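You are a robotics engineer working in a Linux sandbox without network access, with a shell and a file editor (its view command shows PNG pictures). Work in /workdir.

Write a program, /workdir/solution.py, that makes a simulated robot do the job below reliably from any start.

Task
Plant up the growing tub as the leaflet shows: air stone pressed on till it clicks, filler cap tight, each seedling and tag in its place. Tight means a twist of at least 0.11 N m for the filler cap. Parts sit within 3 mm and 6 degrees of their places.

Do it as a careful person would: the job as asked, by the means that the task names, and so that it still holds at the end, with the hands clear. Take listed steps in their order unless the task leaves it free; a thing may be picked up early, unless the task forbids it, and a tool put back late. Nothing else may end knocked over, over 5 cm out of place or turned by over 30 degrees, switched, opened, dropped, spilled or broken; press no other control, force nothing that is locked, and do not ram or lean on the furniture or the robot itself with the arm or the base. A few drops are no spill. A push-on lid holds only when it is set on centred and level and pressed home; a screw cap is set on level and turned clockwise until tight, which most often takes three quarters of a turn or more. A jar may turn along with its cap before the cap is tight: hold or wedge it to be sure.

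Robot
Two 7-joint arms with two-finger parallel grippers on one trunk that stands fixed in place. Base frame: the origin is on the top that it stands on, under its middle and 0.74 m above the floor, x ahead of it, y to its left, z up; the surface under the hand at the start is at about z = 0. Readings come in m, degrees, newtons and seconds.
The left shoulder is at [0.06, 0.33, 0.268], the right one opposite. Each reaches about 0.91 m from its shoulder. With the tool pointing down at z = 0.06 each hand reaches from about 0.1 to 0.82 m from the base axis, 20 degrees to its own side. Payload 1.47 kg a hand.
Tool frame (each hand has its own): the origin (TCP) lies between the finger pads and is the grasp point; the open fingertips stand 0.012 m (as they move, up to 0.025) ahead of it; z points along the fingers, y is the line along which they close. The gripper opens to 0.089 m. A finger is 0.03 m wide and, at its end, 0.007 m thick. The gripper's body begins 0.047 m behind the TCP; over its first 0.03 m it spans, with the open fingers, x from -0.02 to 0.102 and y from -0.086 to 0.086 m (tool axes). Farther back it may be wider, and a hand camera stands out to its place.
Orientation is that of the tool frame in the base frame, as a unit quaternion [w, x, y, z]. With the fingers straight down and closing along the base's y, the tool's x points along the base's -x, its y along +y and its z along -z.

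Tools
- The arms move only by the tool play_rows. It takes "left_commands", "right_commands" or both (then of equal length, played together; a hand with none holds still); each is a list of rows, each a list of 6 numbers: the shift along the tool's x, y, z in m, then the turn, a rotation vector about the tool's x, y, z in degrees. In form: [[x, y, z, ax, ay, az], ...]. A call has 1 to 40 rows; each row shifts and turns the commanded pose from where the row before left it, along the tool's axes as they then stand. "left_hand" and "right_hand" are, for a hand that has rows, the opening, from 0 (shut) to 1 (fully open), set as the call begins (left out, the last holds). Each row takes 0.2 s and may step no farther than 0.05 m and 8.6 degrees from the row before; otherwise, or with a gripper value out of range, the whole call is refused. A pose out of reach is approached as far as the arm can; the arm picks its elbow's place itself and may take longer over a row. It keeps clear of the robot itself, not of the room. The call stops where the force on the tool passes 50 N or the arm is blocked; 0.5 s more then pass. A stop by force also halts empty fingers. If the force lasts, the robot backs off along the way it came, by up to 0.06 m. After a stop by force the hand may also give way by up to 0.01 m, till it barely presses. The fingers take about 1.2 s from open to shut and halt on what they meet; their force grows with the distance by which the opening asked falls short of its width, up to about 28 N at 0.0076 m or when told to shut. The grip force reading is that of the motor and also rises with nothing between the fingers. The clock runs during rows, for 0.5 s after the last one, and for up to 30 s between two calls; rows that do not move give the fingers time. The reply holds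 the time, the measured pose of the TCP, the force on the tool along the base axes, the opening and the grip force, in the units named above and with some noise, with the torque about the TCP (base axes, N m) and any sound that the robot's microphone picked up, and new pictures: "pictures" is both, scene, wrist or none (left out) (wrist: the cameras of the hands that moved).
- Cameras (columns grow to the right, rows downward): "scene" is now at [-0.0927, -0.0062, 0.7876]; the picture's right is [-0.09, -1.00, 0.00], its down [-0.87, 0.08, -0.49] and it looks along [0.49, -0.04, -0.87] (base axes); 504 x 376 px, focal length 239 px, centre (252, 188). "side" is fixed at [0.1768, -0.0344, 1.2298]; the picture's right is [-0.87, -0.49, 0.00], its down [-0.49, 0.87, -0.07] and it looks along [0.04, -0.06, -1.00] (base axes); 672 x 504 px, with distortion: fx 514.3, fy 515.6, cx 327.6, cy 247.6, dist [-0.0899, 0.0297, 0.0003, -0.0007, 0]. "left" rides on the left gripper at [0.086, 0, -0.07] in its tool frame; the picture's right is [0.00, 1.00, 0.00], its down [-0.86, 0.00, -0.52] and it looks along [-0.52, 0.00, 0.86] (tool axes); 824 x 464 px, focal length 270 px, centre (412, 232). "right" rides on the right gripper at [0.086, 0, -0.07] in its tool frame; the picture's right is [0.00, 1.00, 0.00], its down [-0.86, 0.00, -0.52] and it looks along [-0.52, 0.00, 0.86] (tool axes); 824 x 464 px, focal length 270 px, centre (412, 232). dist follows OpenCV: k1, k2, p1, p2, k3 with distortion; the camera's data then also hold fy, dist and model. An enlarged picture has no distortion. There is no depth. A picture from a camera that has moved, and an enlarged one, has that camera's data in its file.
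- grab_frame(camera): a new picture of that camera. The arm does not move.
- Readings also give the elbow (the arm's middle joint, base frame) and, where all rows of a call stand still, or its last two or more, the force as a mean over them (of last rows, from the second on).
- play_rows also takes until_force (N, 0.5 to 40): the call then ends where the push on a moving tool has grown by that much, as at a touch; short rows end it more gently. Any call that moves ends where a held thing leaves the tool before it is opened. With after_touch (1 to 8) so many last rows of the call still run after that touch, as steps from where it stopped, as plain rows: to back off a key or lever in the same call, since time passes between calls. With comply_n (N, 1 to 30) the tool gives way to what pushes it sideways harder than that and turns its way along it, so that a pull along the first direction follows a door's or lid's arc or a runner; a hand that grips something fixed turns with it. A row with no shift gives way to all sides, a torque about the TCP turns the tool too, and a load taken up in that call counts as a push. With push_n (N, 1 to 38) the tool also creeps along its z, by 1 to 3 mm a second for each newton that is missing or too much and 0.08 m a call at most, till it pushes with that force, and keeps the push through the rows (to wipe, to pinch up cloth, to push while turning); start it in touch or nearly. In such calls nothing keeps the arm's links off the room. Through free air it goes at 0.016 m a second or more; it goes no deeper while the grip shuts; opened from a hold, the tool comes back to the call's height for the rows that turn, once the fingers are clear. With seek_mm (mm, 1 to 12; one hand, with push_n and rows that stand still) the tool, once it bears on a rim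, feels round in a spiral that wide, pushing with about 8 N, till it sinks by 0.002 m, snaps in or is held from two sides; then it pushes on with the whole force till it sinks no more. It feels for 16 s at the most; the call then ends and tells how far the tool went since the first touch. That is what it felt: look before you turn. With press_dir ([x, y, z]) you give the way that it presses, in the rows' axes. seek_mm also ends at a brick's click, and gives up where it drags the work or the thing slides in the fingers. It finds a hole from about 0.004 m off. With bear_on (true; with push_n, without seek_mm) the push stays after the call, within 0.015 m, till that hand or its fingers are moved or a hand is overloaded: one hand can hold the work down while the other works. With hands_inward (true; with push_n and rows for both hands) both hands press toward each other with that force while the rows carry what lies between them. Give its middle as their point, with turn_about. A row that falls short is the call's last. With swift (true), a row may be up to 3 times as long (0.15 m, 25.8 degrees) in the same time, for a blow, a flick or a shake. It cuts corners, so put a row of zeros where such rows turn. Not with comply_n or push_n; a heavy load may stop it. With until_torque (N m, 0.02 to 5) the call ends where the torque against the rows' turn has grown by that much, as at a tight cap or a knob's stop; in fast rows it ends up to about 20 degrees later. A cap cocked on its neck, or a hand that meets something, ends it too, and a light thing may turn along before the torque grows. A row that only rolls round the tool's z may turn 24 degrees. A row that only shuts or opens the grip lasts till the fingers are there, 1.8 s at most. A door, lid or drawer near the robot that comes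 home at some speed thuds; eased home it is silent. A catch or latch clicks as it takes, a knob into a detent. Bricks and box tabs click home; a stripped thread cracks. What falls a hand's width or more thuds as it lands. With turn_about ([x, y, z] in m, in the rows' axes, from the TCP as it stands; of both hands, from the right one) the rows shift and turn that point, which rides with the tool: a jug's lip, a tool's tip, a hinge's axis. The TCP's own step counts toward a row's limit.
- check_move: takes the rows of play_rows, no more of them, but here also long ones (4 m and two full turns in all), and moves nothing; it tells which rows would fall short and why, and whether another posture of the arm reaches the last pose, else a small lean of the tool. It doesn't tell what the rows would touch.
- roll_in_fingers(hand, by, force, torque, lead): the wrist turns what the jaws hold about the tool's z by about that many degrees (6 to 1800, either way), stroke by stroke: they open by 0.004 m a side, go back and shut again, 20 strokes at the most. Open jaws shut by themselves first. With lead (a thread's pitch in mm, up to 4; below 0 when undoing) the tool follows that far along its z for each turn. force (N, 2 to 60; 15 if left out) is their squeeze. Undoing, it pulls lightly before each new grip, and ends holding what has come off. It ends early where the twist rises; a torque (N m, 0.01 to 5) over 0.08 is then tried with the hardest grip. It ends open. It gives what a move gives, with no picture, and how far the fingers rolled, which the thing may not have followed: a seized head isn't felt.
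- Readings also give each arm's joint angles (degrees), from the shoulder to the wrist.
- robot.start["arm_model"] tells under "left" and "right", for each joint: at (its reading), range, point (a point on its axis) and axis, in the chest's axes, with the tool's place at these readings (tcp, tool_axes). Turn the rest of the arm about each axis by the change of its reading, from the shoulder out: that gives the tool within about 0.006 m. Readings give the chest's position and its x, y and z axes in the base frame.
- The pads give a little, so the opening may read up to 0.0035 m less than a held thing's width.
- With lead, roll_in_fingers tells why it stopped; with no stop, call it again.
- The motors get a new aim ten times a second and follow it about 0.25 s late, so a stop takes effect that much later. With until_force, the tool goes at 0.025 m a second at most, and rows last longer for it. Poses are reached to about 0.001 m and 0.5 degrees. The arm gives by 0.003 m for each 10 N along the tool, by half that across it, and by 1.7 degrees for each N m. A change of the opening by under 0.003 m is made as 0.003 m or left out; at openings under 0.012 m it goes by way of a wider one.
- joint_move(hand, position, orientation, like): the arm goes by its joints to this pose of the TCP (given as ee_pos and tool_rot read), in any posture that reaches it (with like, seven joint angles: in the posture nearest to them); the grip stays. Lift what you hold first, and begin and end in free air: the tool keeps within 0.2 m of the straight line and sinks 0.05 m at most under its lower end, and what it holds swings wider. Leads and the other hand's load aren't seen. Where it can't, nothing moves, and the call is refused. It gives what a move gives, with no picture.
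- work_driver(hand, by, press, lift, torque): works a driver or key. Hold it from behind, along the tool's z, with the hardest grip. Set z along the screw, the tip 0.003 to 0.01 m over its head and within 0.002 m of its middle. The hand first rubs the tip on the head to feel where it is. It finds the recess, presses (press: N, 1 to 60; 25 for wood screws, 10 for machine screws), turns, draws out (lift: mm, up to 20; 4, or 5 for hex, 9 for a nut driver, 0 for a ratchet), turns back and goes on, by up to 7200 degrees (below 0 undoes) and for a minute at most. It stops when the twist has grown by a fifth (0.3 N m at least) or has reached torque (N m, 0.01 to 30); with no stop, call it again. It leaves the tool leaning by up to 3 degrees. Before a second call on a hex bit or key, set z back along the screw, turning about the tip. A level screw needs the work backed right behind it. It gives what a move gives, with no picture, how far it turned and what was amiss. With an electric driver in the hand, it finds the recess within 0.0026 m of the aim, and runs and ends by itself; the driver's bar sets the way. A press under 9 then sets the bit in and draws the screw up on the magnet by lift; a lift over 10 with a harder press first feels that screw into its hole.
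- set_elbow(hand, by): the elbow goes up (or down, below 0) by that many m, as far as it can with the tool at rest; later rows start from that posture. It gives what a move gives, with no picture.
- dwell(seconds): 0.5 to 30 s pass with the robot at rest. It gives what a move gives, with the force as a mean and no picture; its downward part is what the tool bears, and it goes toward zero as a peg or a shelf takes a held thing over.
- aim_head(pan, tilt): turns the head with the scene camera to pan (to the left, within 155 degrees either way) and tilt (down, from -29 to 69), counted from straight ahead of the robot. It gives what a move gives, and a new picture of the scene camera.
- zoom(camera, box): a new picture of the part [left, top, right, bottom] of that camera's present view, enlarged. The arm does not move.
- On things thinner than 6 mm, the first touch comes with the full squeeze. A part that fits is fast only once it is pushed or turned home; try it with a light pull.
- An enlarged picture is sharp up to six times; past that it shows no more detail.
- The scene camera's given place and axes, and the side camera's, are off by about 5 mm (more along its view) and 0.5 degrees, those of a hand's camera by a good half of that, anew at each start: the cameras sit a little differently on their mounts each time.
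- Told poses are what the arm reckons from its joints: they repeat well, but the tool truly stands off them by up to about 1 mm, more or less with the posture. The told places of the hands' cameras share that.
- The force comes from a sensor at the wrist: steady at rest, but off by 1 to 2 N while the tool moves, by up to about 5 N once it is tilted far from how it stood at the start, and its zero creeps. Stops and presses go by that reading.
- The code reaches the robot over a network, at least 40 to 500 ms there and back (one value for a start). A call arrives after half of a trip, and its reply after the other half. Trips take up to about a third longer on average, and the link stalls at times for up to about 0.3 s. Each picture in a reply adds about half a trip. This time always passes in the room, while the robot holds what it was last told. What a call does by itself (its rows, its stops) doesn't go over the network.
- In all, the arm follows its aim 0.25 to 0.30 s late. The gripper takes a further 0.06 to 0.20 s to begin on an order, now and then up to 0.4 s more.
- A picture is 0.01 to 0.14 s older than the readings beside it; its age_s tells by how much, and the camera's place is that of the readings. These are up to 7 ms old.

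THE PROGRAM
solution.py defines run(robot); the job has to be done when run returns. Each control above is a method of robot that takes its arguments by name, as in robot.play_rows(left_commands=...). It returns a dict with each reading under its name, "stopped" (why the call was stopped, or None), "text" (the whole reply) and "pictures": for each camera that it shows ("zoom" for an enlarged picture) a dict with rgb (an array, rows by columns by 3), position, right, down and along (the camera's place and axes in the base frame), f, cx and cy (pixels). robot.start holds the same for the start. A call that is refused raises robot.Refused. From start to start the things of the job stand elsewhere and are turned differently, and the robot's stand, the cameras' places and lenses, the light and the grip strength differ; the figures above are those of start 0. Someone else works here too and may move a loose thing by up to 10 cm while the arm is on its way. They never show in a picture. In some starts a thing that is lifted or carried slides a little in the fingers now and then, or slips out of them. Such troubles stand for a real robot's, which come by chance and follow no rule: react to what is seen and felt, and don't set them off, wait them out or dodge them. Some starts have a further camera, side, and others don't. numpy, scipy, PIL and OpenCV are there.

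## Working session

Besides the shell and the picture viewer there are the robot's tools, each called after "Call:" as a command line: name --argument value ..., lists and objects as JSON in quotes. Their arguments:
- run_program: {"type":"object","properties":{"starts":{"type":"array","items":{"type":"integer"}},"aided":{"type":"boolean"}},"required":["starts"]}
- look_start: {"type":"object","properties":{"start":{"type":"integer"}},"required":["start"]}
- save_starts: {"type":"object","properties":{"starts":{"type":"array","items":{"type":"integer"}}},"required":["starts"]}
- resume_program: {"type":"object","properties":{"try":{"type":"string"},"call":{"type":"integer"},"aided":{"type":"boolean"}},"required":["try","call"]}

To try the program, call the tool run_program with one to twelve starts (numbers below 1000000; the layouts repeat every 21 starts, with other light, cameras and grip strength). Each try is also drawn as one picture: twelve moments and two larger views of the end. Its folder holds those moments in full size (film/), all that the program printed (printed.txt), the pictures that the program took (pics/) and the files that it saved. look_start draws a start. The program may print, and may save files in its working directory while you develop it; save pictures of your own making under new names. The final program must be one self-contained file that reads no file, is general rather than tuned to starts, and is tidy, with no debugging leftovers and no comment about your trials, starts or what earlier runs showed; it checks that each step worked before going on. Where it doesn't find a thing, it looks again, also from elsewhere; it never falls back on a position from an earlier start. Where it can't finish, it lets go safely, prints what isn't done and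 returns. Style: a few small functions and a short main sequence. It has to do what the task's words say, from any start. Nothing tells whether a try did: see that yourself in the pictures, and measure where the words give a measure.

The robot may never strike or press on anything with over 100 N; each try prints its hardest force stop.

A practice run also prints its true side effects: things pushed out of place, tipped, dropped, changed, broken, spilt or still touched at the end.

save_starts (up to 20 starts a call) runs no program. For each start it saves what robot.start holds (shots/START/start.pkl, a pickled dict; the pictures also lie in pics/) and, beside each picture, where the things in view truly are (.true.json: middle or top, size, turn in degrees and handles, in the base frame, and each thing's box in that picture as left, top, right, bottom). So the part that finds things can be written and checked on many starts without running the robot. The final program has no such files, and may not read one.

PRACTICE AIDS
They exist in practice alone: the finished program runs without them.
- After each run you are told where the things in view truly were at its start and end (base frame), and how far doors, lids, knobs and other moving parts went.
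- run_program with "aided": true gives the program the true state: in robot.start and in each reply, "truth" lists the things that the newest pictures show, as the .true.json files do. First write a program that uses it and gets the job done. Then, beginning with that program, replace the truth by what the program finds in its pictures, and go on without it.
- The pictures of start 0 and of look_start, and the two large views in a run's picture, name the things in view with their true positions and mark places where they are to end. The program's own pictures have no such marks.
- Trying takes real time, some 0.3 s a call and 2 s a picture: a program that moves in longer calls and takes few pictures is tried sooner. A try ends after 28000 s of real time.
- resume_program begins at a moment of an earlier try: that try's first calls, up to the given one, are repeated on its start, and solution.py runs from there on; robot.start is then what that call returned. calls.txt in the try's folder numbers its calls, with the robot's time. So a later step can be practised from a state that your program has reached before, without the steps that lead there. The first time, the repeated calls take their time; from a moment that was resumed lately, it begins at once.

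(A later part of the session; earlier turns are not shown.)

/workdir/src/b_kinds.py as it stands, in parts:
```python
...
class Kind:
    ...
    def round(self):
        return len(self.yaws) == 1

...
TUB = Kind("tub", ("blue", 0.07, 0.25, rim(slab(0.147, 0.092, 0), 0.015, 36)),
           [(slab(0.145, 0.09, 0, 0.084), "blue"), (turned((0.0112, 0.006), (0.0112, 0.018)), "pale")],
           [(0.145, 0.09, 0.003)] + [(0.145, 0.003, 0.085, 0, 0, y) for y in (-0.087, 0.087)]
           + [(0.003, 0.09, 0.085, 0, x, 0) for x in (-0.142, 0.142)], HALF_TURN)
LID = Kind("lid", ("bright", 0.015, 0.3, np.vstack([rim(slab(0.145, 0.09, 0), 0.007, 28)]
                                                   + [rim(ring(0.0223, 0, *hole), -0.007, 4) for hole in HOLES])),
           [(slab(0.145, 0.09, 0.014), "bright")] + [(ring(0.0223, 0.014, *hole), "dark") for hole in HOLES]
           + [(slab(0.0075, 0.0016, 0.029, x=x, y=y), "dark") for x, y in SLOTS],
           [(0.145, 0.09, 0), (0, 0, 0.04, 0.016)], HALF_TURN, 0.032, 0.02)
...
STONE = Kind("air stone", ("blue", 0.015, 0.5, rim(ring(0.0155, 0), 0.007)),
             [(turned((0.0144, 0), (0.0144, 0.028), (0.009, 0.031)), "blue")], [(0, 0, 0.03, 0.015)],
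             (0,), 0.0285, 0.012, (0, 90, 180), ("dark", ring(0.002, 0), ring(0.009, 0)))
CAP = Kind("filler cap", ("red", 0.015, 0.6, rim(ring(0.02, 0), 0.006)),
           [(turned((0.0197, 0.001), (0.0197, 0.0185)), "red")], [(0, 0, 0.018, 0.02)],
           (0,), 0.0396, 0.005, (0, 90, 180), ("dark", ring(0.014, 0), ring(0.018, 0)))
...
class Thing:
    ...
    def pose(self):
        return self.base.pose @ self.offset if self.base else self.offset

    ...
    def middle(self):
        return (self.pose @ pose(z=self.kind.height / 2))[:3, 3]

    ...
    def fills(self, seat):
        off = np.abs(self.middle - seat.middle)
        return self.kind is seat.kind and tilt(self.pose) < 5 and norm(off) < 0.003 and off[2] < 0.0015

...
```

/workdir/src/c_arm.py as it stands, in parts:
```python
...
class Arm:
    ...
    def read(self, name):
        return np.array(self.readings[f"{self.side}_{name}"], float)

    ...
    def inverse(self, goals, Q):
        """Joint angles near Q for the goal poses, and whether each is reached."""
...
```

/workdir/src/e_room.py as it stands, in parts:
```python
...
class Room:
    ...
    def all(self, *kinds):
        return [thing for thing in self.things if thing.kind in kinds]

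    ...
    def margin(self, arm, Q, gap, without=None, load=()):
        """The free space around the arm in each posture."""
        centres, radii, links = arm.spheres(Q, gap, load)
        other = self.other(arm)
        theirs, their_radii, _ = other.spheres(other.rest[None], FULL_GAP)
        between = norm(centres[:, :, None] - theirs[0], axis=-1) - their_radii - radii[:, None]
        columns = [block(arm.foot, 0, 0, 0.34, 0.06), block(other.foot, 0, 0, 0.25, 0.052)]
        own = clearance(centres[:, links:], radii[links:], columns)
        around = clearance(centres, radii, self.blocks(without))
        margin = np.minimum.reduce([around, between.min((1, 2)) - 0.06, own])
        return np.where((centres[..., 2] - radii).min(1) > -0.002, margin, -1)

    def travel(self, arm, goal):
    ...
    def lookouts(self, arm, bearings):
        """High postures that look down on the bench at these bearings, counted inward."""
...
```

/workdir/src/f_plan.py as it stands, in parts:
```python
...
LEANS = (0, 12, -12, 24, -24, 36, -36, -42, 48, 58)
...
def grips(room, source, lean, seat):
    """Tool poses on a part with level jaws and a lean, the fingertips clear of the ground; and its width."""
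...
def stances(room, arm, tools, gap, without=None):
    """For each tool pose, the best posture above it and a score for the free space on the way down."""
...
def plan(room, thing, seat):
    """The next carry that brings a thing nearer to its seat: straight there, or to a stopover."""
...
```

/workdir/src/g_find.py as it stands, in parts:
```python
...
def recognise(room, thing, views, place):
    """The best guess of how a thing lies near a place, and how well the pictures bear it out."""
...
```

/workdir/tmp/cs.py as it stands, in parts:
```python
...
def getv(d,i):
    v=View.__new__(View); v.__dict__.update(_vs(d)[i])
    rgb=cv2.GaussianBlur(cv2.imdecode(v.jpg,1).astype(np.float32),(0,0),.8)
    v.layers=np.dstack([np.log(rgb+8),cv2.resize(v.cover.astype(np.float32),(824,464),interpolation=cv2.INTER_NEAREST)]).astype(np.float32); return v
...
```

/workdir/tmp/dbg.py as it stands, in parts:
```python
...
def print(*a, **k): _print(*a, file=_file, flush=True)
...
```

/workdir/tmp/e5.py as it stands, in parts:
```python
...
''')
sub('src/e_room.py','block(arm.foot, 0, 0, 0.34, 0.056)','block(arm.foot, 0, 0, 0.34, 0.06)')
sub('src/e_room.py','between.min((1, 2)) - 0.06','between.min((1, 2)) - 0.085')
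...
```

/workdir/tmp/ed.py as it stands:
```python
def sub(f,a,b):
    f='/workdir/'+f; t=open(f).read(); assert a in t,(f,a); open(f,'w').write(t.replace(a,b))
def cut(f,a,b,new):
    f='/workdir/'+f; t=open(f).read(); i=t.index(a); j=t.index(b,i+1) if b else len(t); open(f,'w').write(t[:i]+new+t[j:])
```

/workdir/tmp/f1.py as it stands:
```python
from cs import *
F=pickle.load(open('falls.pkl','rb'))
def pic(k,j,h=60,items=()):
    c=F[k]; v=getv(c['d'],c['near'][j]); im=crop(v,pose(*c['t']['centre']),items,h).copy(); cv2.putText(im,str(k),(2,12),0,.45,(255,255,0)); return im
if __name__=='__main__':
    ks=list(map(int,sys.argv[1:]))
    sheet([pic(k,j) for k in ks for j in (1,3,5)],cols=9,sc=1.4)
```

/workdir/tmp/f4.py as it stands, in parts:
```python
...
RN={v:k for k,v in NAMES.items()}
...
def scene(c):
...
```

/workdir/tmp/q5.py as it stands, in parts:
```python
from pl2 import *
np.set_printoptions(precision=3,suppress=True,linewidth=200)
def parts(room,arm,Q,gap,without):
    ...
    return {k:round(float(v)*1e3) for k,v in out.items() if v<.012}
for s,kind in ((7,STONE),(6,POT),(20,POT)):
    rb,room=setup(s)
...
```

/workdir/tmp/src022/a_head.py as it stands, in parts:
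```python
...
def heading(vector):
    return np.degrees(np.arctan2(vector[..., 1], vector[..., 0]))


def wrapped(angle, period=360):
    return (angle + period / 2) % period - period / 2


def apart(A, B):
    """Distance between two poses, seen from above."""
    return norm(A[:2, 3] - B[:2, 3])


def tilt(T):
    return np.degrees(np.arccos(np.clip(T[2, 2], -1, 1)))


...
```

```bash
cd /workdir/tmp; cat > f6.py <<'E'
from f4 import *
last=None
for k in list(map(int,sys.argv[1:])) or range(len(F)):
    c=F[k]; t=c['t']; kind=K[RN.get(t['name'],t['name'])]
    if not c['near'] or t['tilt']<3 or k in (2,10,27): continue
    room,far=scene(c)
    for a in room.arms: room.explored=False; a.rest=room.lookouts(a,range(-50,30,10))[0]; room.explored=True
    me=min(room.all(kind),key=lambda th:norm(th.middle-t['centre'])); me.away=True
    fallen=[x['t'] for x in F if x['d']==c['d']]
    room.things=[o for o in room.things if o is me or o.kind.radius>.03 or min(norm(o.middle-x['centre']) for x in fallen)>.01]
    tub,lid=room.all(TUB)[0],room.all(LID)[0]
    sc,g=recognise(room,me,[getv(c['d'],i) for i in c['near']],pose(*t['centre'])); me.offset,me.base,me.away=g.offset,g.base,False
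    if kind is not STONE: lid.offset=tub.pose@pose(z=.075)
    seat=[s for s in room.job if s.kind is kind][k%2*(kind not in(STONE,CAP))]; out=f'{k} {kind.name[:6]} {me.middle.round(2)}'; t0=time.time()
    for _ in range(4):
        try: cc=plan(room,me,seat)
        except Setback as e: out+=' FAIL'; break
        out+=f' [{cc.arm.side[0]} t{tilt(me.pose):.0f}>{tilt(cc.seat.pose):.0f} l{180-tilt(me.pose@cc.grip):.0f}>{180-tilt(cc.seat.pose@cc.grip):.0f} {cc.score*1e3:.0f}]'
        me.offset,me.base=cc.seat.offset,cc.seat.base
        if me.fills(seat): break
    print(out,f'{time.time()-t0:.0f}s',flush=True)
E
(timeout 570 python3 f6.py $(seq 0 33) > f4a.txt 2>&1 & timeout 570 python3 f6.py $(seq 34 61) > f4b.txt 2>&1; wait); cat f4a.txt f4b.txt
```

```text
0 net po [ 0.32 -0.35  0.1 ] [r t42>0 l3>41 9] [r t0>0 l0>0 12] 2s
1 green  [ 0.4  -0.43  0.02] [r t86>86 l42>42 -3] [l t86>0 l0>86 11] [r t0>0 l0>0 14] 37s
5 purple [ 0.38 -0.11  0.02] [r t86>86 l24>24 9] [l t86>0 l0>86 7] [r t0>0 l12>12 10] 33s
6 filler [0.09 0.09 0.02] FAIL 39s
7 green  [ 0.37 -0.25  0.02] [r t86>86 l0>0 6] [r t86>0 l36>50 9] [l t0>0 l0>0 14] 36s
8 white  [ 0.46 -0.3   0.  ] [l t90>0 l36>54 10] 0s
11 net po [ 0.43 -0.38  0.02] [r t74>0 l0>74 9] [r t0>0 l0>0 12] 8s
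19 orange [ 0.46 -0.58  0.05] [r t0>0 l0>0 14] 0s
23 green  [ 0.24 -0.4   0.02] [r t86>0 l24>62 7] [r t0>0 l0>0 13] 7s
24 orange [ 0.38 -0.29  0.  ] [r t90>0 l12>78 9] 0s
25 white  [ 0.46 -0.32  0.04] [r t1>0 l1>1 13] 0s
26 net po [ 0.42 -0.42  0.02] [r t74>74 l36>36 -3] [r t74>74 l0>0 9] [r t74>0 l0>74 6] [r t0>0 l12>12 12] 87s
29 filler [0.33 0.14 0.01] [l t180>90 l12>78 6] [l t90>0 l12>78 9] [l t0>0 l0>0 13] 7s
30 net po [ 0.28 -0.48  0.02] [r t74>0 l0>74 6] [r t0>0 l12>12 11] 5s
31 green  [0.25 0.09 0.02] [l t86>0 l0>86 11] [l t0>0 l0>0 14] 1s
33 net po [ 0.45 -0.43  0.02] [r t180>74 l36>70 6] [r t74>0 l36>38 7] [l t0>0 l0>0 14] 45s
34 white  [ 0.33 -0.3   0.05] [r t0>0 l0>0 14] 0s
36 air st [ 0.39 -0.03  0.01] [l t90>90 l12>12 6] [l t90>0 l24>66 9] [l t0>0 l0>0 14] 60s
39 white  [ 0.46 -0.22  0.05] [r t7>0 l0>7 14] 0s
42 orange [ 0.35 -0.04  0.  ] [l t90>0 l0>90 11] [l t0>0 l0>0 14] 3s
43 green  [ 0.11 -0.01  0.02] FAIL 73s
45 orange [ 0.38 -0.08  0.  ] FAIL 4s
46 purple [0.49 0.07 0.02] FAIL 40s
49 net po [ 0.3  -0.26  0.03] [r t74>0 l24>50 9] [l t0>0 l0>0 14] 2s
50 green  [ 0.59 -0.6   0.02] [r t86>0 l12>74 9] [r t0>0 l0>0 14] 2s
51 white  [ 0.31 -0.62  0.  ] [r t90>0 l36>54 10] 1s
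52 net po [ 0.14 -0.67  0.02] [r t180>74 l36>70 7] [r t74>0 l24>50 8] [r t0>0 l0>0 11] 18s
53 purple [ 0.52 -0.83  0.02] [r t86>0 l0>86 6] [r t0>0 l0>0 11] 5s
54 orange [ 0.34 -0.5   0.  ] FAIL 5s
56 orange [ 0.46 -0.17  0.05] [r t7>0 l0>7 14] 0s
57 white  [ 0.4  -0.18  0.  ] [l t90>0 l24>66 7] [l t0>0 l0>0 14] 1s
60 air st [0.36 0.25 0.02] [l t180>90 l24>66 7] [l t90>0 l24>66 7] [l t0>0 l12>12 10] 27s
```

```bash
cd /workdir/tmp; python3 - <<'E'
from ed import *
sub('src/e_room.py','''        margin = np.minimum.reduce([around, between.min((1, 2)) - 0.06, own])
        return np.where((centres[..., 2] - radii).min(1) > -0.002, margin, -1)
''','''        lowest = centres[..., 2] - radii
        margin = np.minimum.reduce([around, between.min((1, 2)) - 0.06, own, lowest[:, radii > 0.02].min(1) - 0.004])
        return np.where(lowest.min(1) > -0.002, margin, -1)
''')
E
cat > f7.py <<'E'
from f4 import *
exec(open('q5.py').read().split('for s,kind')[0].replace('from pl2 import *',''))
for k in map(int,sys.argv[1:]):
    c=F[k]; t=c['t']; kind=K[RN.get(t['name'],t['name'])]
    room,far=scene(c)
    for a in room.arms: room.explored=False; a.rest=room.lookouts(a,range(-50,30,10))[0]; room.explored=True
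    me=min(room.all(kind),key=lambda th:norm(th.middle-t['centre'])); me.away=True
    fallen=[x['t'] for x in F if x['d']==c['d']]
    room.things=[o for o in room.things if o is me or o.kind.radius>.03 or min(norm(o.middle-x['centre']) for x in fallen)>.01]
    tub,lid=room.all(TUB)[0],room.all(LID)[0]
    sc,g=recognise(room,me,[getv(c['d'],i) for i in c['near']],pose(*t['centre'])); me.offset,me.base,me.away=g.offset,g.base,False
    if kind is not STONE: lid.offset=tub.pose@pose(z=.075)
    print(k,kind.name,me.middle,'axis',heading(me.pose[:3,2]).round(),'in tub frame',(inv(tub.pose)@[*me.middle,1])[:2],wrapped(heading(me.pose[:3,2])-heading(tub.pose[:3,0])).round())
    best=[]
    for arm in room.arms:
        for lean in LEANS:
            h,w=grips(room,me,lean,me)
            if apart(arm.foot,me.pose)>.85 or not len(h): continue
            Q,sc=stances(room,arm,me.pose@h,w+.027,me)
            for i in range(len(h)): best.append((sc[i],arm,lean,Q[i],me.pose@h[i],h[i]))
    best.sort(key=lambda b:-b[0])
    for b in best[:3]:
        q,_=b[1].inverse(b[4][None],b[3][None]); print('    ',round(b[0]*1e3),b[1].side,b[2],'up' if b[5][2,2]<.03 else 'wrong end',parts(room,b[1],b[3][None],w+.027,me),parts(room,b[1],q,w+.027,me))
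E
python3 f7.py 6 43 45 46 54 1 26
```

```text
6 filler cap [0.091 0.091 0.02 ] axis -44.0 in tub frame [0.358 0.229] -129.0
     -13 left 0 up {} {'fix3': -13, 'range': 10}
     -14 left 12 wrong end {} {'fix3': -10, 'range': 6}
     -14 left 0 up {} {'fix3': -13, 'range': 10}
43 green seedling [ 0.111 -0.007  0.017] axis 75.0 in tub frame [-0.091  0.198] -14.0
     -18 left 48 up {'range': 8} {'fix3': -18, 'range': 6}
     -19 left 36 up {} {'fix3': -19, 'range': -1}
     -20 left -42 up {'range': 12} {'fix3': -18, 'range': 1}
45 orange tag [ 0.381 -0.08   0.001] axis 177.0 in tub frame [-0.163 -0.072] 88.0
     -29 left 48 wrong end {} {'tub': -22, 'lid': -28, 'leaflet': -16, 'range': 5}
     -29 right 48 wrong end {'range': 4} {'tub': -22, 'lid': -28, 'leaflet': -16, 'range': -7}
     -30 right -36 wrong end {} {'tub': -20, 'lid': -29, 'leaflet': 4}
46 purple seedling [0.489 0.068 0.017] axis -71.0 in tub frame [-0.014 -0.179] -161.0
     -17 right -36 wrong end {} {'tub': -6, 'lid': -6, 'leaflet': -17}
     -18 left 36 wrong end {} {'tub': -6, 'lid': -6, 'leaflet': -17}
     -18 left -36 wrong end {} {'tub': -6, 'lid': -6, 'leaflet': -17}
54 orange tag [ 0.335 -0.502  0.001] axis -59.0 in tub frame [-0.19  -0.035] -149.0
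     -5 right 0 up {} {'tub': 7, 'lid': 8, 'orange tag': -3, 'white tag': -5, 'tag holder': 8}
     -5 right 12 up {'range': 2} {'tub': 2, 'orange tag': 6, 'tag holder': 6, 'range': -4}
     -6 right 12 wrong end {} {'tub': -6, 'lid': -5, 'orange tag': 8, 'white tag': 8, 'tag holder': 8}
1 green seedling [ 0.4   -0.429  0.017] axis -51.0 in tub frame [-0.131 -0.126] -135.0
     0 right -36 up {} {'tub': 0, 'lid': 0, 'leaflet': 10}
     -1 right -24 up {} {'tub': -1, 'lid': -1}
     -2 right 58 up {} {'tub': 3, 'lid': 3, 'leaflet': 2}
26 net pot [ 0.415 -0.419  0.022] axis 56.0 in tub frame [-0.4    0.001] -54.0
     0 right -36 wrong end {} {'tag holder': 1}
     0 right 36 wrong end {} {'tag holder': 1}
     -2 right 24 wrong end {} {'tag holder': -1}
```

```bash
cd /workdir; wc -l src/*.py; cat src/a_head.py src/b_kinds.py src/c_arm.py
```

```text
  121 src/a_head.py
  126 src/b_kinds.py
  172 src/c_arm.py
  146 src/d_view.py
  120 src/e_room.py
  122 src/f_plan.py
  233 src/g_find.py
  197 src/h_steps.py
 1237 total
"""Plant up the growing tub: air stone, lid, filler cap, net pots, seedlings and tags.

Lengths are in metres, angles in degrees, and poses are 4 x 4 matrices in the base frame.
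"""
import itertools
from dataclasses import dataclass, replace

import cv2
import numpy as np
from numpy.linalg import inv, norm
from scipy.linalg import null_space
from scipy.optimize import least_squares
from scipy.spatial.transform import Rotation


class Setback(Exception):
    """A step did not work out as planned."""


# ---------------------------------------------------------------- geometry

def pose(x=0.0, y=0.0, z=0.0, yaw=0.0, pitch=0.0, roll=0.0):
    T = np.eye(4)
    T[:3, :3] = Rotation.from_euler("ZYX", [yaw, pitch, roll], degrees=True).as_matrix()
    T[:3, 3] = x, y, z
    return T


def moved(T, points):
    return points @ np.swapaxes(T[..., :3, :3], -1, -2) + T[..., None, :3, 3]


def at_height(T, z):
    T = T.copy()
    T[..., 2, 3] = z
    return T


def unit(vectors):
    return vectors / norm(vectors, axis=-1, keepdims=True).clip(1e-12)


def heading(vector):
    return np.degrees(np.arctan2(vector[..., 1], vector[..., 0]))


def wrapped(angle, period=360):
    return (angle + period / 2) % period - period / 2


def apart(A, B):
    """Distance between two poses, seen from above."""
    return norm(A[:2, 3] - B[:2, 3])


def tilt(T):
    return np.degrees(np.arccos(np.clip(T[2, 2], -1, 1)))


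def ring(radius, z, x=0.0, y=0.0, count=40):
    a = np.linspace(0, 2 * np.pi, count, endpoint=False)
    return np.c_[x + radius * np.cos(a), y + radius * np.sin(a), np.full(count, z)]


def slab(half_x, half_y, *heights, x=0.0, y=0.0):
    corners = itertools.product((x - half_x, x + half_x), (y - half_y, y + half_y), heights)
    return np.array(list(corners))


def block(T, half_x, half_y, top, radius=0.0, x=0.0, y=0.0):
    """An upright obstacle: a rectangle in the frame T, grown by a radius."""
    centre = (T @ pose(x, y))[:3, 3]
    return [centre[0], centre[1], np.radians(heading(T[:3, 0])), half_x, half_y, radius, centre[2] + top]


def clearance(centres, radii, blocks):
    """Least distance from each set of spheres to the blocks."""
    x, y, turn, half_x, half_y, radius, top = np.array(blocks, np.float32).T
    c = centres.astype(np.float32)[..., None]
    dx, dy = c[..., 0, :] - x, c[..., 1, :] - y
    u = np.abs(dx * np.cos(turn) + dy * np.sin(turn)) - half_x
    v = np.abs(dy * np.cos(turn) - dx * np.sin(turn)) - half_y
    side = np.hypot(u.clip(0), v.clip(0)) + np.maximum(u, v).clip(None, 0) - radius
    above = c[..., 2, :] - top
    distance = np.hypot(side.clip(0), above.clip(0)) + np.maximum(side, above).clip(None, 0)
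    return (distance.min(-1) - radii).min(-1)


def ground_gap(places, blocks):
    """How far each place is from the nearest block, seen from above."""
    return clearance(places[:, None] * [1, 1, 0] - [0, 0, 1], 0, blocks)


def silhouette(body, eye, count):
    """Points spread along the outline that an eye sees of a body of convex pieces, and their tangents."""
    pieces = body.reshape(-1, *body.shape[-2:])
    back = unit(unit(eye - pieces).mean((0, 1)))
    across = null_space([back])[:, 0]

    def flat(points):
        return (points - eye) @ np.c_[across, np.cross(back, across)] / ((eye - points) @ back)[:, None]

    hulls = [piece[cv2.convexHull(np.float32(flat(piece)), returnPoints=False)[:, 0]] for piece in pieces]
    corners, sides = np.vstack(hulls), np.vstack([np.roll(hull, -1, 0) - hull for hull in hulls])
    ends = np.cumsum(norm(sides, axis=1))
    way = (np.arange(count) + 0.5) / count * ends[-1]
    side = np.searchsorted(ends, way)
    tangents = unit(sides[side])
    points = corners[side] + sides[side] - tangents * (ends[side] - way)[:, None]
    bare = np.ones(count, bool)
    for hull in hulls:
        inward = unit(np.cross(hull - eye, hull - np.roll(hull, -1, 0)))
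        bare &= ((points - eye) @ inward.T).min(1) < 1e-4
    return points[bare], tangents[bare]


def rim(shape, width, count=24):
    """Pairs of points just inside and just outside a shape's outline."""
    places, tangents = silhouette(shape, np.array([0, 0, 99]), count)
    outward = width * np.cross(tangents, [0, 0, 1])
    return np.stack([places - outward, places + outward], 1)


# ---------------------------------------------------------------- the parts

@dataclass(eq=False)
class Kind:
    """What is known of a part, in its own frame (origin under its middle).

    mark: how to spot it from above: hue, height, contrast and the point pairs that show it.
    outlines: convex bodies, each with the hue in which it stands out.
    solids: the arguments of block() that cover it.
    yaws: the turns in which it looks different.
    width, grip_height: where the fingertips take it.
    rests: the tilts at which it can come to rest.
    sign: what tells its ends apart: a hue, points that show it and points that don't.
    """
    name: str
    mark: tuple
    outlines: list
    solids: list
    yaws: tuple = (0,)
    width: float = 0.0
    grip_height: float = 0.0
    rests: tuple = (0,)
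    sign: tuple = None

    @property
    def round(self):
        return len(self.yaws) == 1

    @property
    def height(self):
        return max(solid[2] for solid in self.solids)

    @property
    def radius(self):
        return norm(self.outlines[0][0][..., :2], axis=-1).max()


def turned(*profile):
    return np.vstack([ring(radius, z) for radius, z in profile])


CORNERS = list(itertools.product((1, -1), (1, -1)))
HOLES = [(0.066 * i, 0.043 * j) for i, j in CORNERS]
SLOTS = [(0.122 * i, 0.043 * j) for i, j in CORNERS]
HALF_TURN = tuple(range(0, 180, 4))
FRONT = rim(slab(0.21, 0.025, 0, y=0.017), 0.009, 48)
PLUG = [(turned((0.0145, 0.0043), (0.0172, 0.0442)), "dark")]
BLADE = [(np.array([slab(0.007, 0.0011, 0, 0.038), slab(0.015, 0.0011, 0.038, 0.068)]), None)]

TUB = Kind("tub", ("blue", 0.07, 0.25, rim(slab(0.147, 0.092, 0), 0.015, 36)),
           [(slab(0.145, 0.09, 0, 0.084), "blue"), (turned((0.0112, 0.006), (0.0112, 0.018)), "pale")],
           [(0.145, 0.09, 0.003)] + [(0.145, 0.003, 0.085, 0, 0, y) for y in (-0.087, 0.087)]
           + [(0.003, 0.09, 0.085, 0, x, 0) for x in (-0.142, 0.142)], HALF_TURN)
LID = Kind("lid", ("bright", 0.015, 0.3, np.vstack([rim(slab(0.145, 0.09, 0), 0.007, 28)]
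                                                   + [rim(ring(0.0223, 0, *hole), -0.007, 4) for hole in HOLES])),
           [(slab(0.145, 0.09, 0.014), "bright")] + [(ring(0.0223, 0.014, *hole), "dark") for hole in HOLES]
           + [(slab(0.0075, 0.0016, 0.029, x=x, y=y), "dark") for x, y in SLOTS],
           [(0.145, 0.09, 0), (0, 0, 0.04, 0.016)], HALF_TURN, 0.032, 0.02)
LEAFLET = Kind("leaflet", ("pale", 0.015, 0.2, FRONT[FRONT[:, 1, 1] < 0.04]),
               [(np.vstack([slab(0.21, 0, 0.004), slab(0.21, 0, 0.264, y=0.15)]), None)],
               [(0.212, 0.095 - y / 2, 1.73 * y + 0.035, 0, 0, 0.095 + y / 2) for y in np.arange(0, 0.15, 0.017)],
               tuple(range(-110, -69, 2)))
HOLDER = Kind("tag holder", ("bright", 0.015, 0.2, rim(slab(0.094, 0.0215, 0), 0.006, 32)),
              [(slab(0.094, 0.0215, 0.012), "bright")], [(0.094, 0.0215, 0.028)], HALF_TURN)
STONE = Kind("air stone", ("blue", 0.015, 0.5, rim(ring(0.0155, 0), 0.007)),
             [(turned((0.0144, 0), (0.0144, 0.028), (0.009, 0.031)), "blue")], [(0, 0, 0.03, 0.015)],
             (0,), 0.0285, 0.012, (0, 90, 180), ("dark", ring(0.002, 0), ring(0.009, 0)))
CAP = Kind("filler cap", ("red", 0.015, 0.6, rim(ring(0.02, 0), 0.006)),
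           [(turned((0.0197, 0.001), (0.0197, 0.0185)), "red")], [(0, 0, 0.018, 0.02)],
           (0,), 0.0396, 0.005, (0, 90, 180), ("dark", ring(0.014, 0), ring(0.018, 0)))
POT = Kind("net pot", ("dark", 0.03, 0.6, rim(ring(0.027, 0), 0.007)),
           [(np.array([turned((0.0165, 0), (0.022, 0.027)), turned((0.0256, 0.027), (0.0256, 0.0368))]), "dark")],
           [(0, 0, 0.036, 0.026)], (0,), 0.049, 0.027, (0, 74, 180))
GREEN, PURPLE = (Kind(f"{colour} seedling", (colour, 0.07, 0.17, rim(ring(0.018, 0), 0.011)), PLUG,
                      [(0, 0, 0.078, 0.019)], (0,), 0.0336, 0.032, (0, 86),
                      (colour, turned((0.009, 0.066), (0.009, 0.074)), ring(0.005, 0.02)))
                 for colour in ("green", "purple"))
ORANGE, WHITE = TAGS = [Kind(f"{colour} tag", (name,), BLADE, [(0.015, 0.002, 0.068)], HALF_TURN, 0.0023, 0.048, (90,))
                        for colour, name in (("orange", "red"), ("white", "bright"))]


def resting(kind):
    """For each way in which a part can rest: the kind with the mark that it then has, and its pose over the ground."""
    for angle in kind.rests:
        tipped = pose(pitch=angle) @ pose(yaw=90 * (kind in TAGS))
        points = moved(tipped, kind.outlines[0][0]).reshape(-1, 3)
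        frame = pose(*-points.mean(0)[:2], -points[:, 2].min()) @ tipped
        body, name = moved(frame, kind.outlines[0][0]), kind.outlines[0][1] or kind.mark[0]
        fallen = replace(kind, mark=(name, body[..., 2].mean(), 0.45, rim(body, 0.005)),
                         yaws=range(0, 360, 15) if angle < 180 else (0,))
        yield (fallen, frame) if angle else (kind, pose())


@dataclass(eq=False)
class Thing:
    """A part in the room, or a seat for one, placed relative to the thing that carries it."""
    kind: Kind
    offset: np.ndarray
    base: "Thing" = None
    away: bool = False

    @property
    def pose(self):
        return self.base.pose @ self.offset if self.base else self.offset

    @property
    def middle(self):
        return (self.pose @ pose(z=self.kind.height / 2))[:3, 3]

    @property
    def upright(self):
        return tilt(self.pose) < 1

    def spun(self, turn):
        """The same, turned about the vertical through its middle; for what nothing carries."""
        return replace(self, offset=pose(*self.middle, turn) @ pose(*-self.middle) @ self.offset)

    def fills(self, seat):
        off = np.abs(self.middle - seat.middle)
        return self.kind is seat.kind and tilt(self.pose) < 5 and norm(off) < 0.003 and off[2] < 0.0015

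    def blocks(self):
        sunk = self.kind is POT and self.base
        return [] if self.away or sunk else [block(self.pose, *solid) for solid in self.kind.solids]


# ---------------------------------------------------------------- arms

FULL_GAP = 0.089
HOVER = 0.25
TUCKED = ([-35, 0, 125, 0, 90], [-10, 0, 95, 0, 95])
EASY_RANGE = np.array([[-170, -110, -170, 15, -170, -90, -160], [170, 110, 170, 184, 170, 170, 160]])
STILL = [0.0] * 6
HAND_BODY = [(0.045, 0, -0.04, 0.016), (0.086, 0, -0.07, 0.027), (0.068, 0, -0.105, 0.03), (0.04, 0, -0.14, 0.035),
             (0, 0, -0.14, 0.05)]


def tip_length(gap):
    """How far the fingertips stand ahead of the grasp point."""
    return np.sqrt(0.055 ** 2 - (gap / 2 - 0.01) ** 2) - 0.03


def finger_spheres(gap):
    """Rows of x, y, z and radius that cover the fingers, in the tool frame."""
    tip, half = tip_length(gap), gap / 2
    finger = [(x, half + 0.004, tip - 0.004, 0.005) for x in (-0.011, 0, 0.011)]
    finger += [(x, half + 0.007, tip - back, 0.009) for x in (-0.008, 0.008) for back in (0.017, 0.031)]
    finger += [(0, half + 0.008, tip - 0.05, 0.019), (0, half + 0.028, tip - 0.077, 0.026), (0, 0.035, -0.1, 0.042)]
    return np.array(finger + [(x, -y, z, r) for x, y, z, r in finger])


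class Arm:
    """One arm: its kinematics, its latest readings and its basic moves."""

    def __init__(self, robot, side, readings):
        self.robot, self.side, self.readings = robot, side, readings
        model, chest = robot.start["arm_model"][side], np.array(robot.start["chest position"])
        self.zero, self.limits = np.array(model["at"]), np.array(model["range"])
        self.points = np.array(model["point"]) + chest
        self.axes = np.array(model["axis"]) / norm(model["axis"], axis=1)[:, None]
        self.home = pose(*(model["tcp"] + chest))
        self.home[:3, :3] = Rotation.from_matrix(np.array(model["tool_axes"]).T).as_matrix()
        self.foot = pose(*self.points[0, :2])
        self.inward = -np.sign(self.foot[1, 3])
        self.rest = self.read("joint angles")
        self.links = self.cover_links()
        self.mount, self.grey, self.load, self.snags, self.clicked = np.zeros(6), np.zeros(3), [], [], False

    def cover_links(self):
        """For each link up to the wrist, rows of x, y, z and radius at the model's posture."""
        _, shoulder, top, elbow, _, wrist, flange = self.points
        up, out, bend = top - shoulder, -self.inward * self.axes, self.home[:3, 2]
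        back = self.axes[4] * (self.axes[4] @ (elbow - wrist))
        links = [[(shoulder, 0.06)],
                 [(shoulder + share * up - 0.07 * out[1], 0.056) for share in (0, 0.17, 0.34)]
                 + [(shoulder + share * up, 0.056) for share in (0.45, 0.62, 0.8)],
                 [(elbow, 0.058), (shoulder + 0.92 * up, 0.056)],
                 [(elbow + 0.068 * out[3], 0.067), ((elbow + wrist + 0.8 * back) / 2 + 0.068 * out[3], 0.06)]
                 + [(wrist + 0.8 * back + 0.05 * out[3], 0.054)] + [(wrist + share * back, 0.052) for share in (0.75, 0.6, 0.45)],
                 [(wrist + share * back + side * out[5], 0.044) for share, side in ((0.35, 0.045), (0.18, 0.07), (0, 0.068))],
                 [(wrist, 0.056), (flange - 0.125 * bend, 0.052), (flange - 0.07 * bend, 0.052), (flange - 0.02 * bend, 0.052)]]
        return [np.array([[*centre, radius] for centre, radius in link]) for link in links]

    def read(self, name):
        return np.array(self.readings[f"{self.side}_{name}"], float)

    @property
    def tool(self):
        T = pose(*self.read("ee_pos"))
        T[:3, :3] = Rotation.from_quat(np.roll(self.read("tool_rot"), -1)).as_matrix()
        return T

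    def frames(self, Q):
        """How each link has moved from the model's posture, for rows of joint angles."""
        turns = np.tile(np.eye(4), (7, len(Q), 1, 1))
        for turn, point, axis, angle in zip(turns, self.points, self.axes, (Q - self.zero).T):
            turn[:, :3, :3] = Rotation.from_rotvec(angle[:, None] * axis, degrees=True).as_matrix()
            turn[:, :3, 3] = point - turn[:, :3, :3] @ point
        return np.array(list(itertools.accumulate(turns, np.matmul)))

    def inverse(self, goals, Q):
        """Joint angles near Q for the goal poses, and whether each is reached."""
        for _ in range(25):
            frames = self.frames(Q).swapaxes(0, 1)
            T, axes = frames[:, 6] @ self.home, (frames[..., :3, :3] @ self.axes[..., None])[..., 0]
            places = moved(frames, self.points[:, None])[:, :, 0]
            turn = Rotation.from_matrix(goals[:, :3, :3] @ T[:, :3, :3].transpose(0, 2, 1)).as_rotvec()
            error = np.hstack([goals[:, :3, 3] - T[:, :3, 3], 0.3 * turn])
            J = np.concatenate([np.cross(axes, T[:, None, :3, 3] - places), 0.3 * axes], 2)
            damped = J.transpose(0, 2, 1) @ J + 1e-4 * np.eye(6)
            step = np.degrees(J @ np.linalg.solve(damped, error[..., None]))[..., 0]
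            step /= np.maximum(1, np.abs(step).max(1) / 20)[:, None]
            Q = np.clip(Q + step, self.limits[:, 0] + 3, self.limits[:, 1] - 3)
        return Q, norm(error, axis=1) < 0.001

    def guess(self, goals, swing):
        """Elbow-up joint angles to start a search from, with the elbow swung aside."""
        bearing = heading(goals[:, :3, 3] - self.foot[:3, 3])
        Q = np.tile([0.0, -30, 0, 140, 0, 70, 0], (len(goals), 1))
        Q[:, 0] = self.axes[0, 2] * bearing + swing
        Q[:, 2] -= swing
        Q[:, 6] = self.axes[0, 2] * wrapped(bearing - 90 - heading(goals[:, :3, 1]))
        return Q

    def spheres(self, Q, gap, load=()):
        """Spheres that cover the links, then the hand and a load: centres, radii, count of links."""
        frames, hand = self.frames(Q), np.vstack([finger_spheres(gap), HAND_BODY, *load])
        frames[6] = frames[6] @ self.home
        centres = [moved(frame, rows[:, :3]) for frame, rows in zip(frames, self.links + [hand])]
        radii = np.vstack(self.links + [hand])[:, 3]
        return np.concatenate(centres, 1), radii, len(radii) - len(hand)

    def call(self, control, **arguments):
        try:
            reply = getattr(self.robot, control)(**arguments)
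        except self.robot.Refused as refusal:
            raise Setback(f"the {self.side} arm refused a move: {refusal}") from refusal
        self.readings.update(reply)
        self.clicked |= "heard: snap" in reply["text"]
        if "left the tool" in str(reply.get("stopped")):
            raise Setback(f"something slipped out of the {self.side} hand")
        return reply

    def play(self, rows, gap=None, **options):
        if gap is not None:
            options[f"{self.side}_hand"] = float(np.clip(gap / FULL_GAP, 0, 1))
        return self.call("play_rows", **{f"{self.side}_commands": rows}, **options)

    def slide(self, goal, step=0.04, **options):
        """Move the tool on a straight line."""
        start = self.tool
        shift = goal[:3, 3] - start[:3, 3]
        turn = Rotation.from_matrix(start[:3, :3].T @ goal[:3, :3]).as_rotvec(degrees=True)
        count = int(np.clip(np.ceil(max(norm(shift) / step, norm(turn) / 8)), 1, 39))
        frames = start[:3, :3] @ Rotation.from_rotvec(np.outer(np.arange(count), turn / count), True).as_matrix()
        rows = [[*map(float, R.T @ shift / count), *map(float, turn / count)] for R in frames]
        return self.play(rows + [STILL], **options)

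    def lower(self, goal, gap=None, force=4):
        """Line up over a goal, then sink till it is reached or touched. Returns the height left."""
        self.slide(at_height(goal, self.tool[2, 3]), gap=gap)
        self.slide(goal, 0.01, until_force=force)
        return self.tool[2, 3] - goal[2, 3]

    def reach(self, goal, gap=None):
        """Sink to a goal in free air. A place where that fails is shunned from then on."""
        if self.lower(goal, gap) > 0.003:
            self.snags.append(goal)
            raise Setback(f"something is in the way of the {self.side} hand")

    def rise(self):
        """Go straight up to the height for travelling, gently at first."""
        for height, step in ((min(HOVER, self.tool[2, 3] + 0.03), 0.006), (HOVER, 0.025)):
            if height > self.tool[2, 3] + 0.002:
                self.slide(at_height(self.tool, height), step)

    def press(self, force, rows, **options):
        """Push straight down for the time of so many rows."""
        self.play([STILL] * rows, push_n=force, press_dir=(-self.tool[2, :3]).tolist(), **options)

    def let_go(self, gap):
        self.load = []
        if self.read("finger_gap") < gap:
            self.play([STILL] * 2, gap=gap)
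        self.rise()

    def swing(self, q):
        """Move by the joints to a posture."""
        T = self.frames(q[None])[6, 0] @ self.home
        quaternion = np.roll(Rotation.from_matrix(T[:3, :3]).as_quat(), 1)
        self.snags.append(T)
        reply = self.call("joint_move", hand=self.side, position=T[:3, 3].tolist(),
                          orientation=quaternion.tolist(), like=q.tolist())
        if reply["stopped"]:
            raise Setback(f"the {self.side} arm was stopped on its way")
        self.snags.pop()
```

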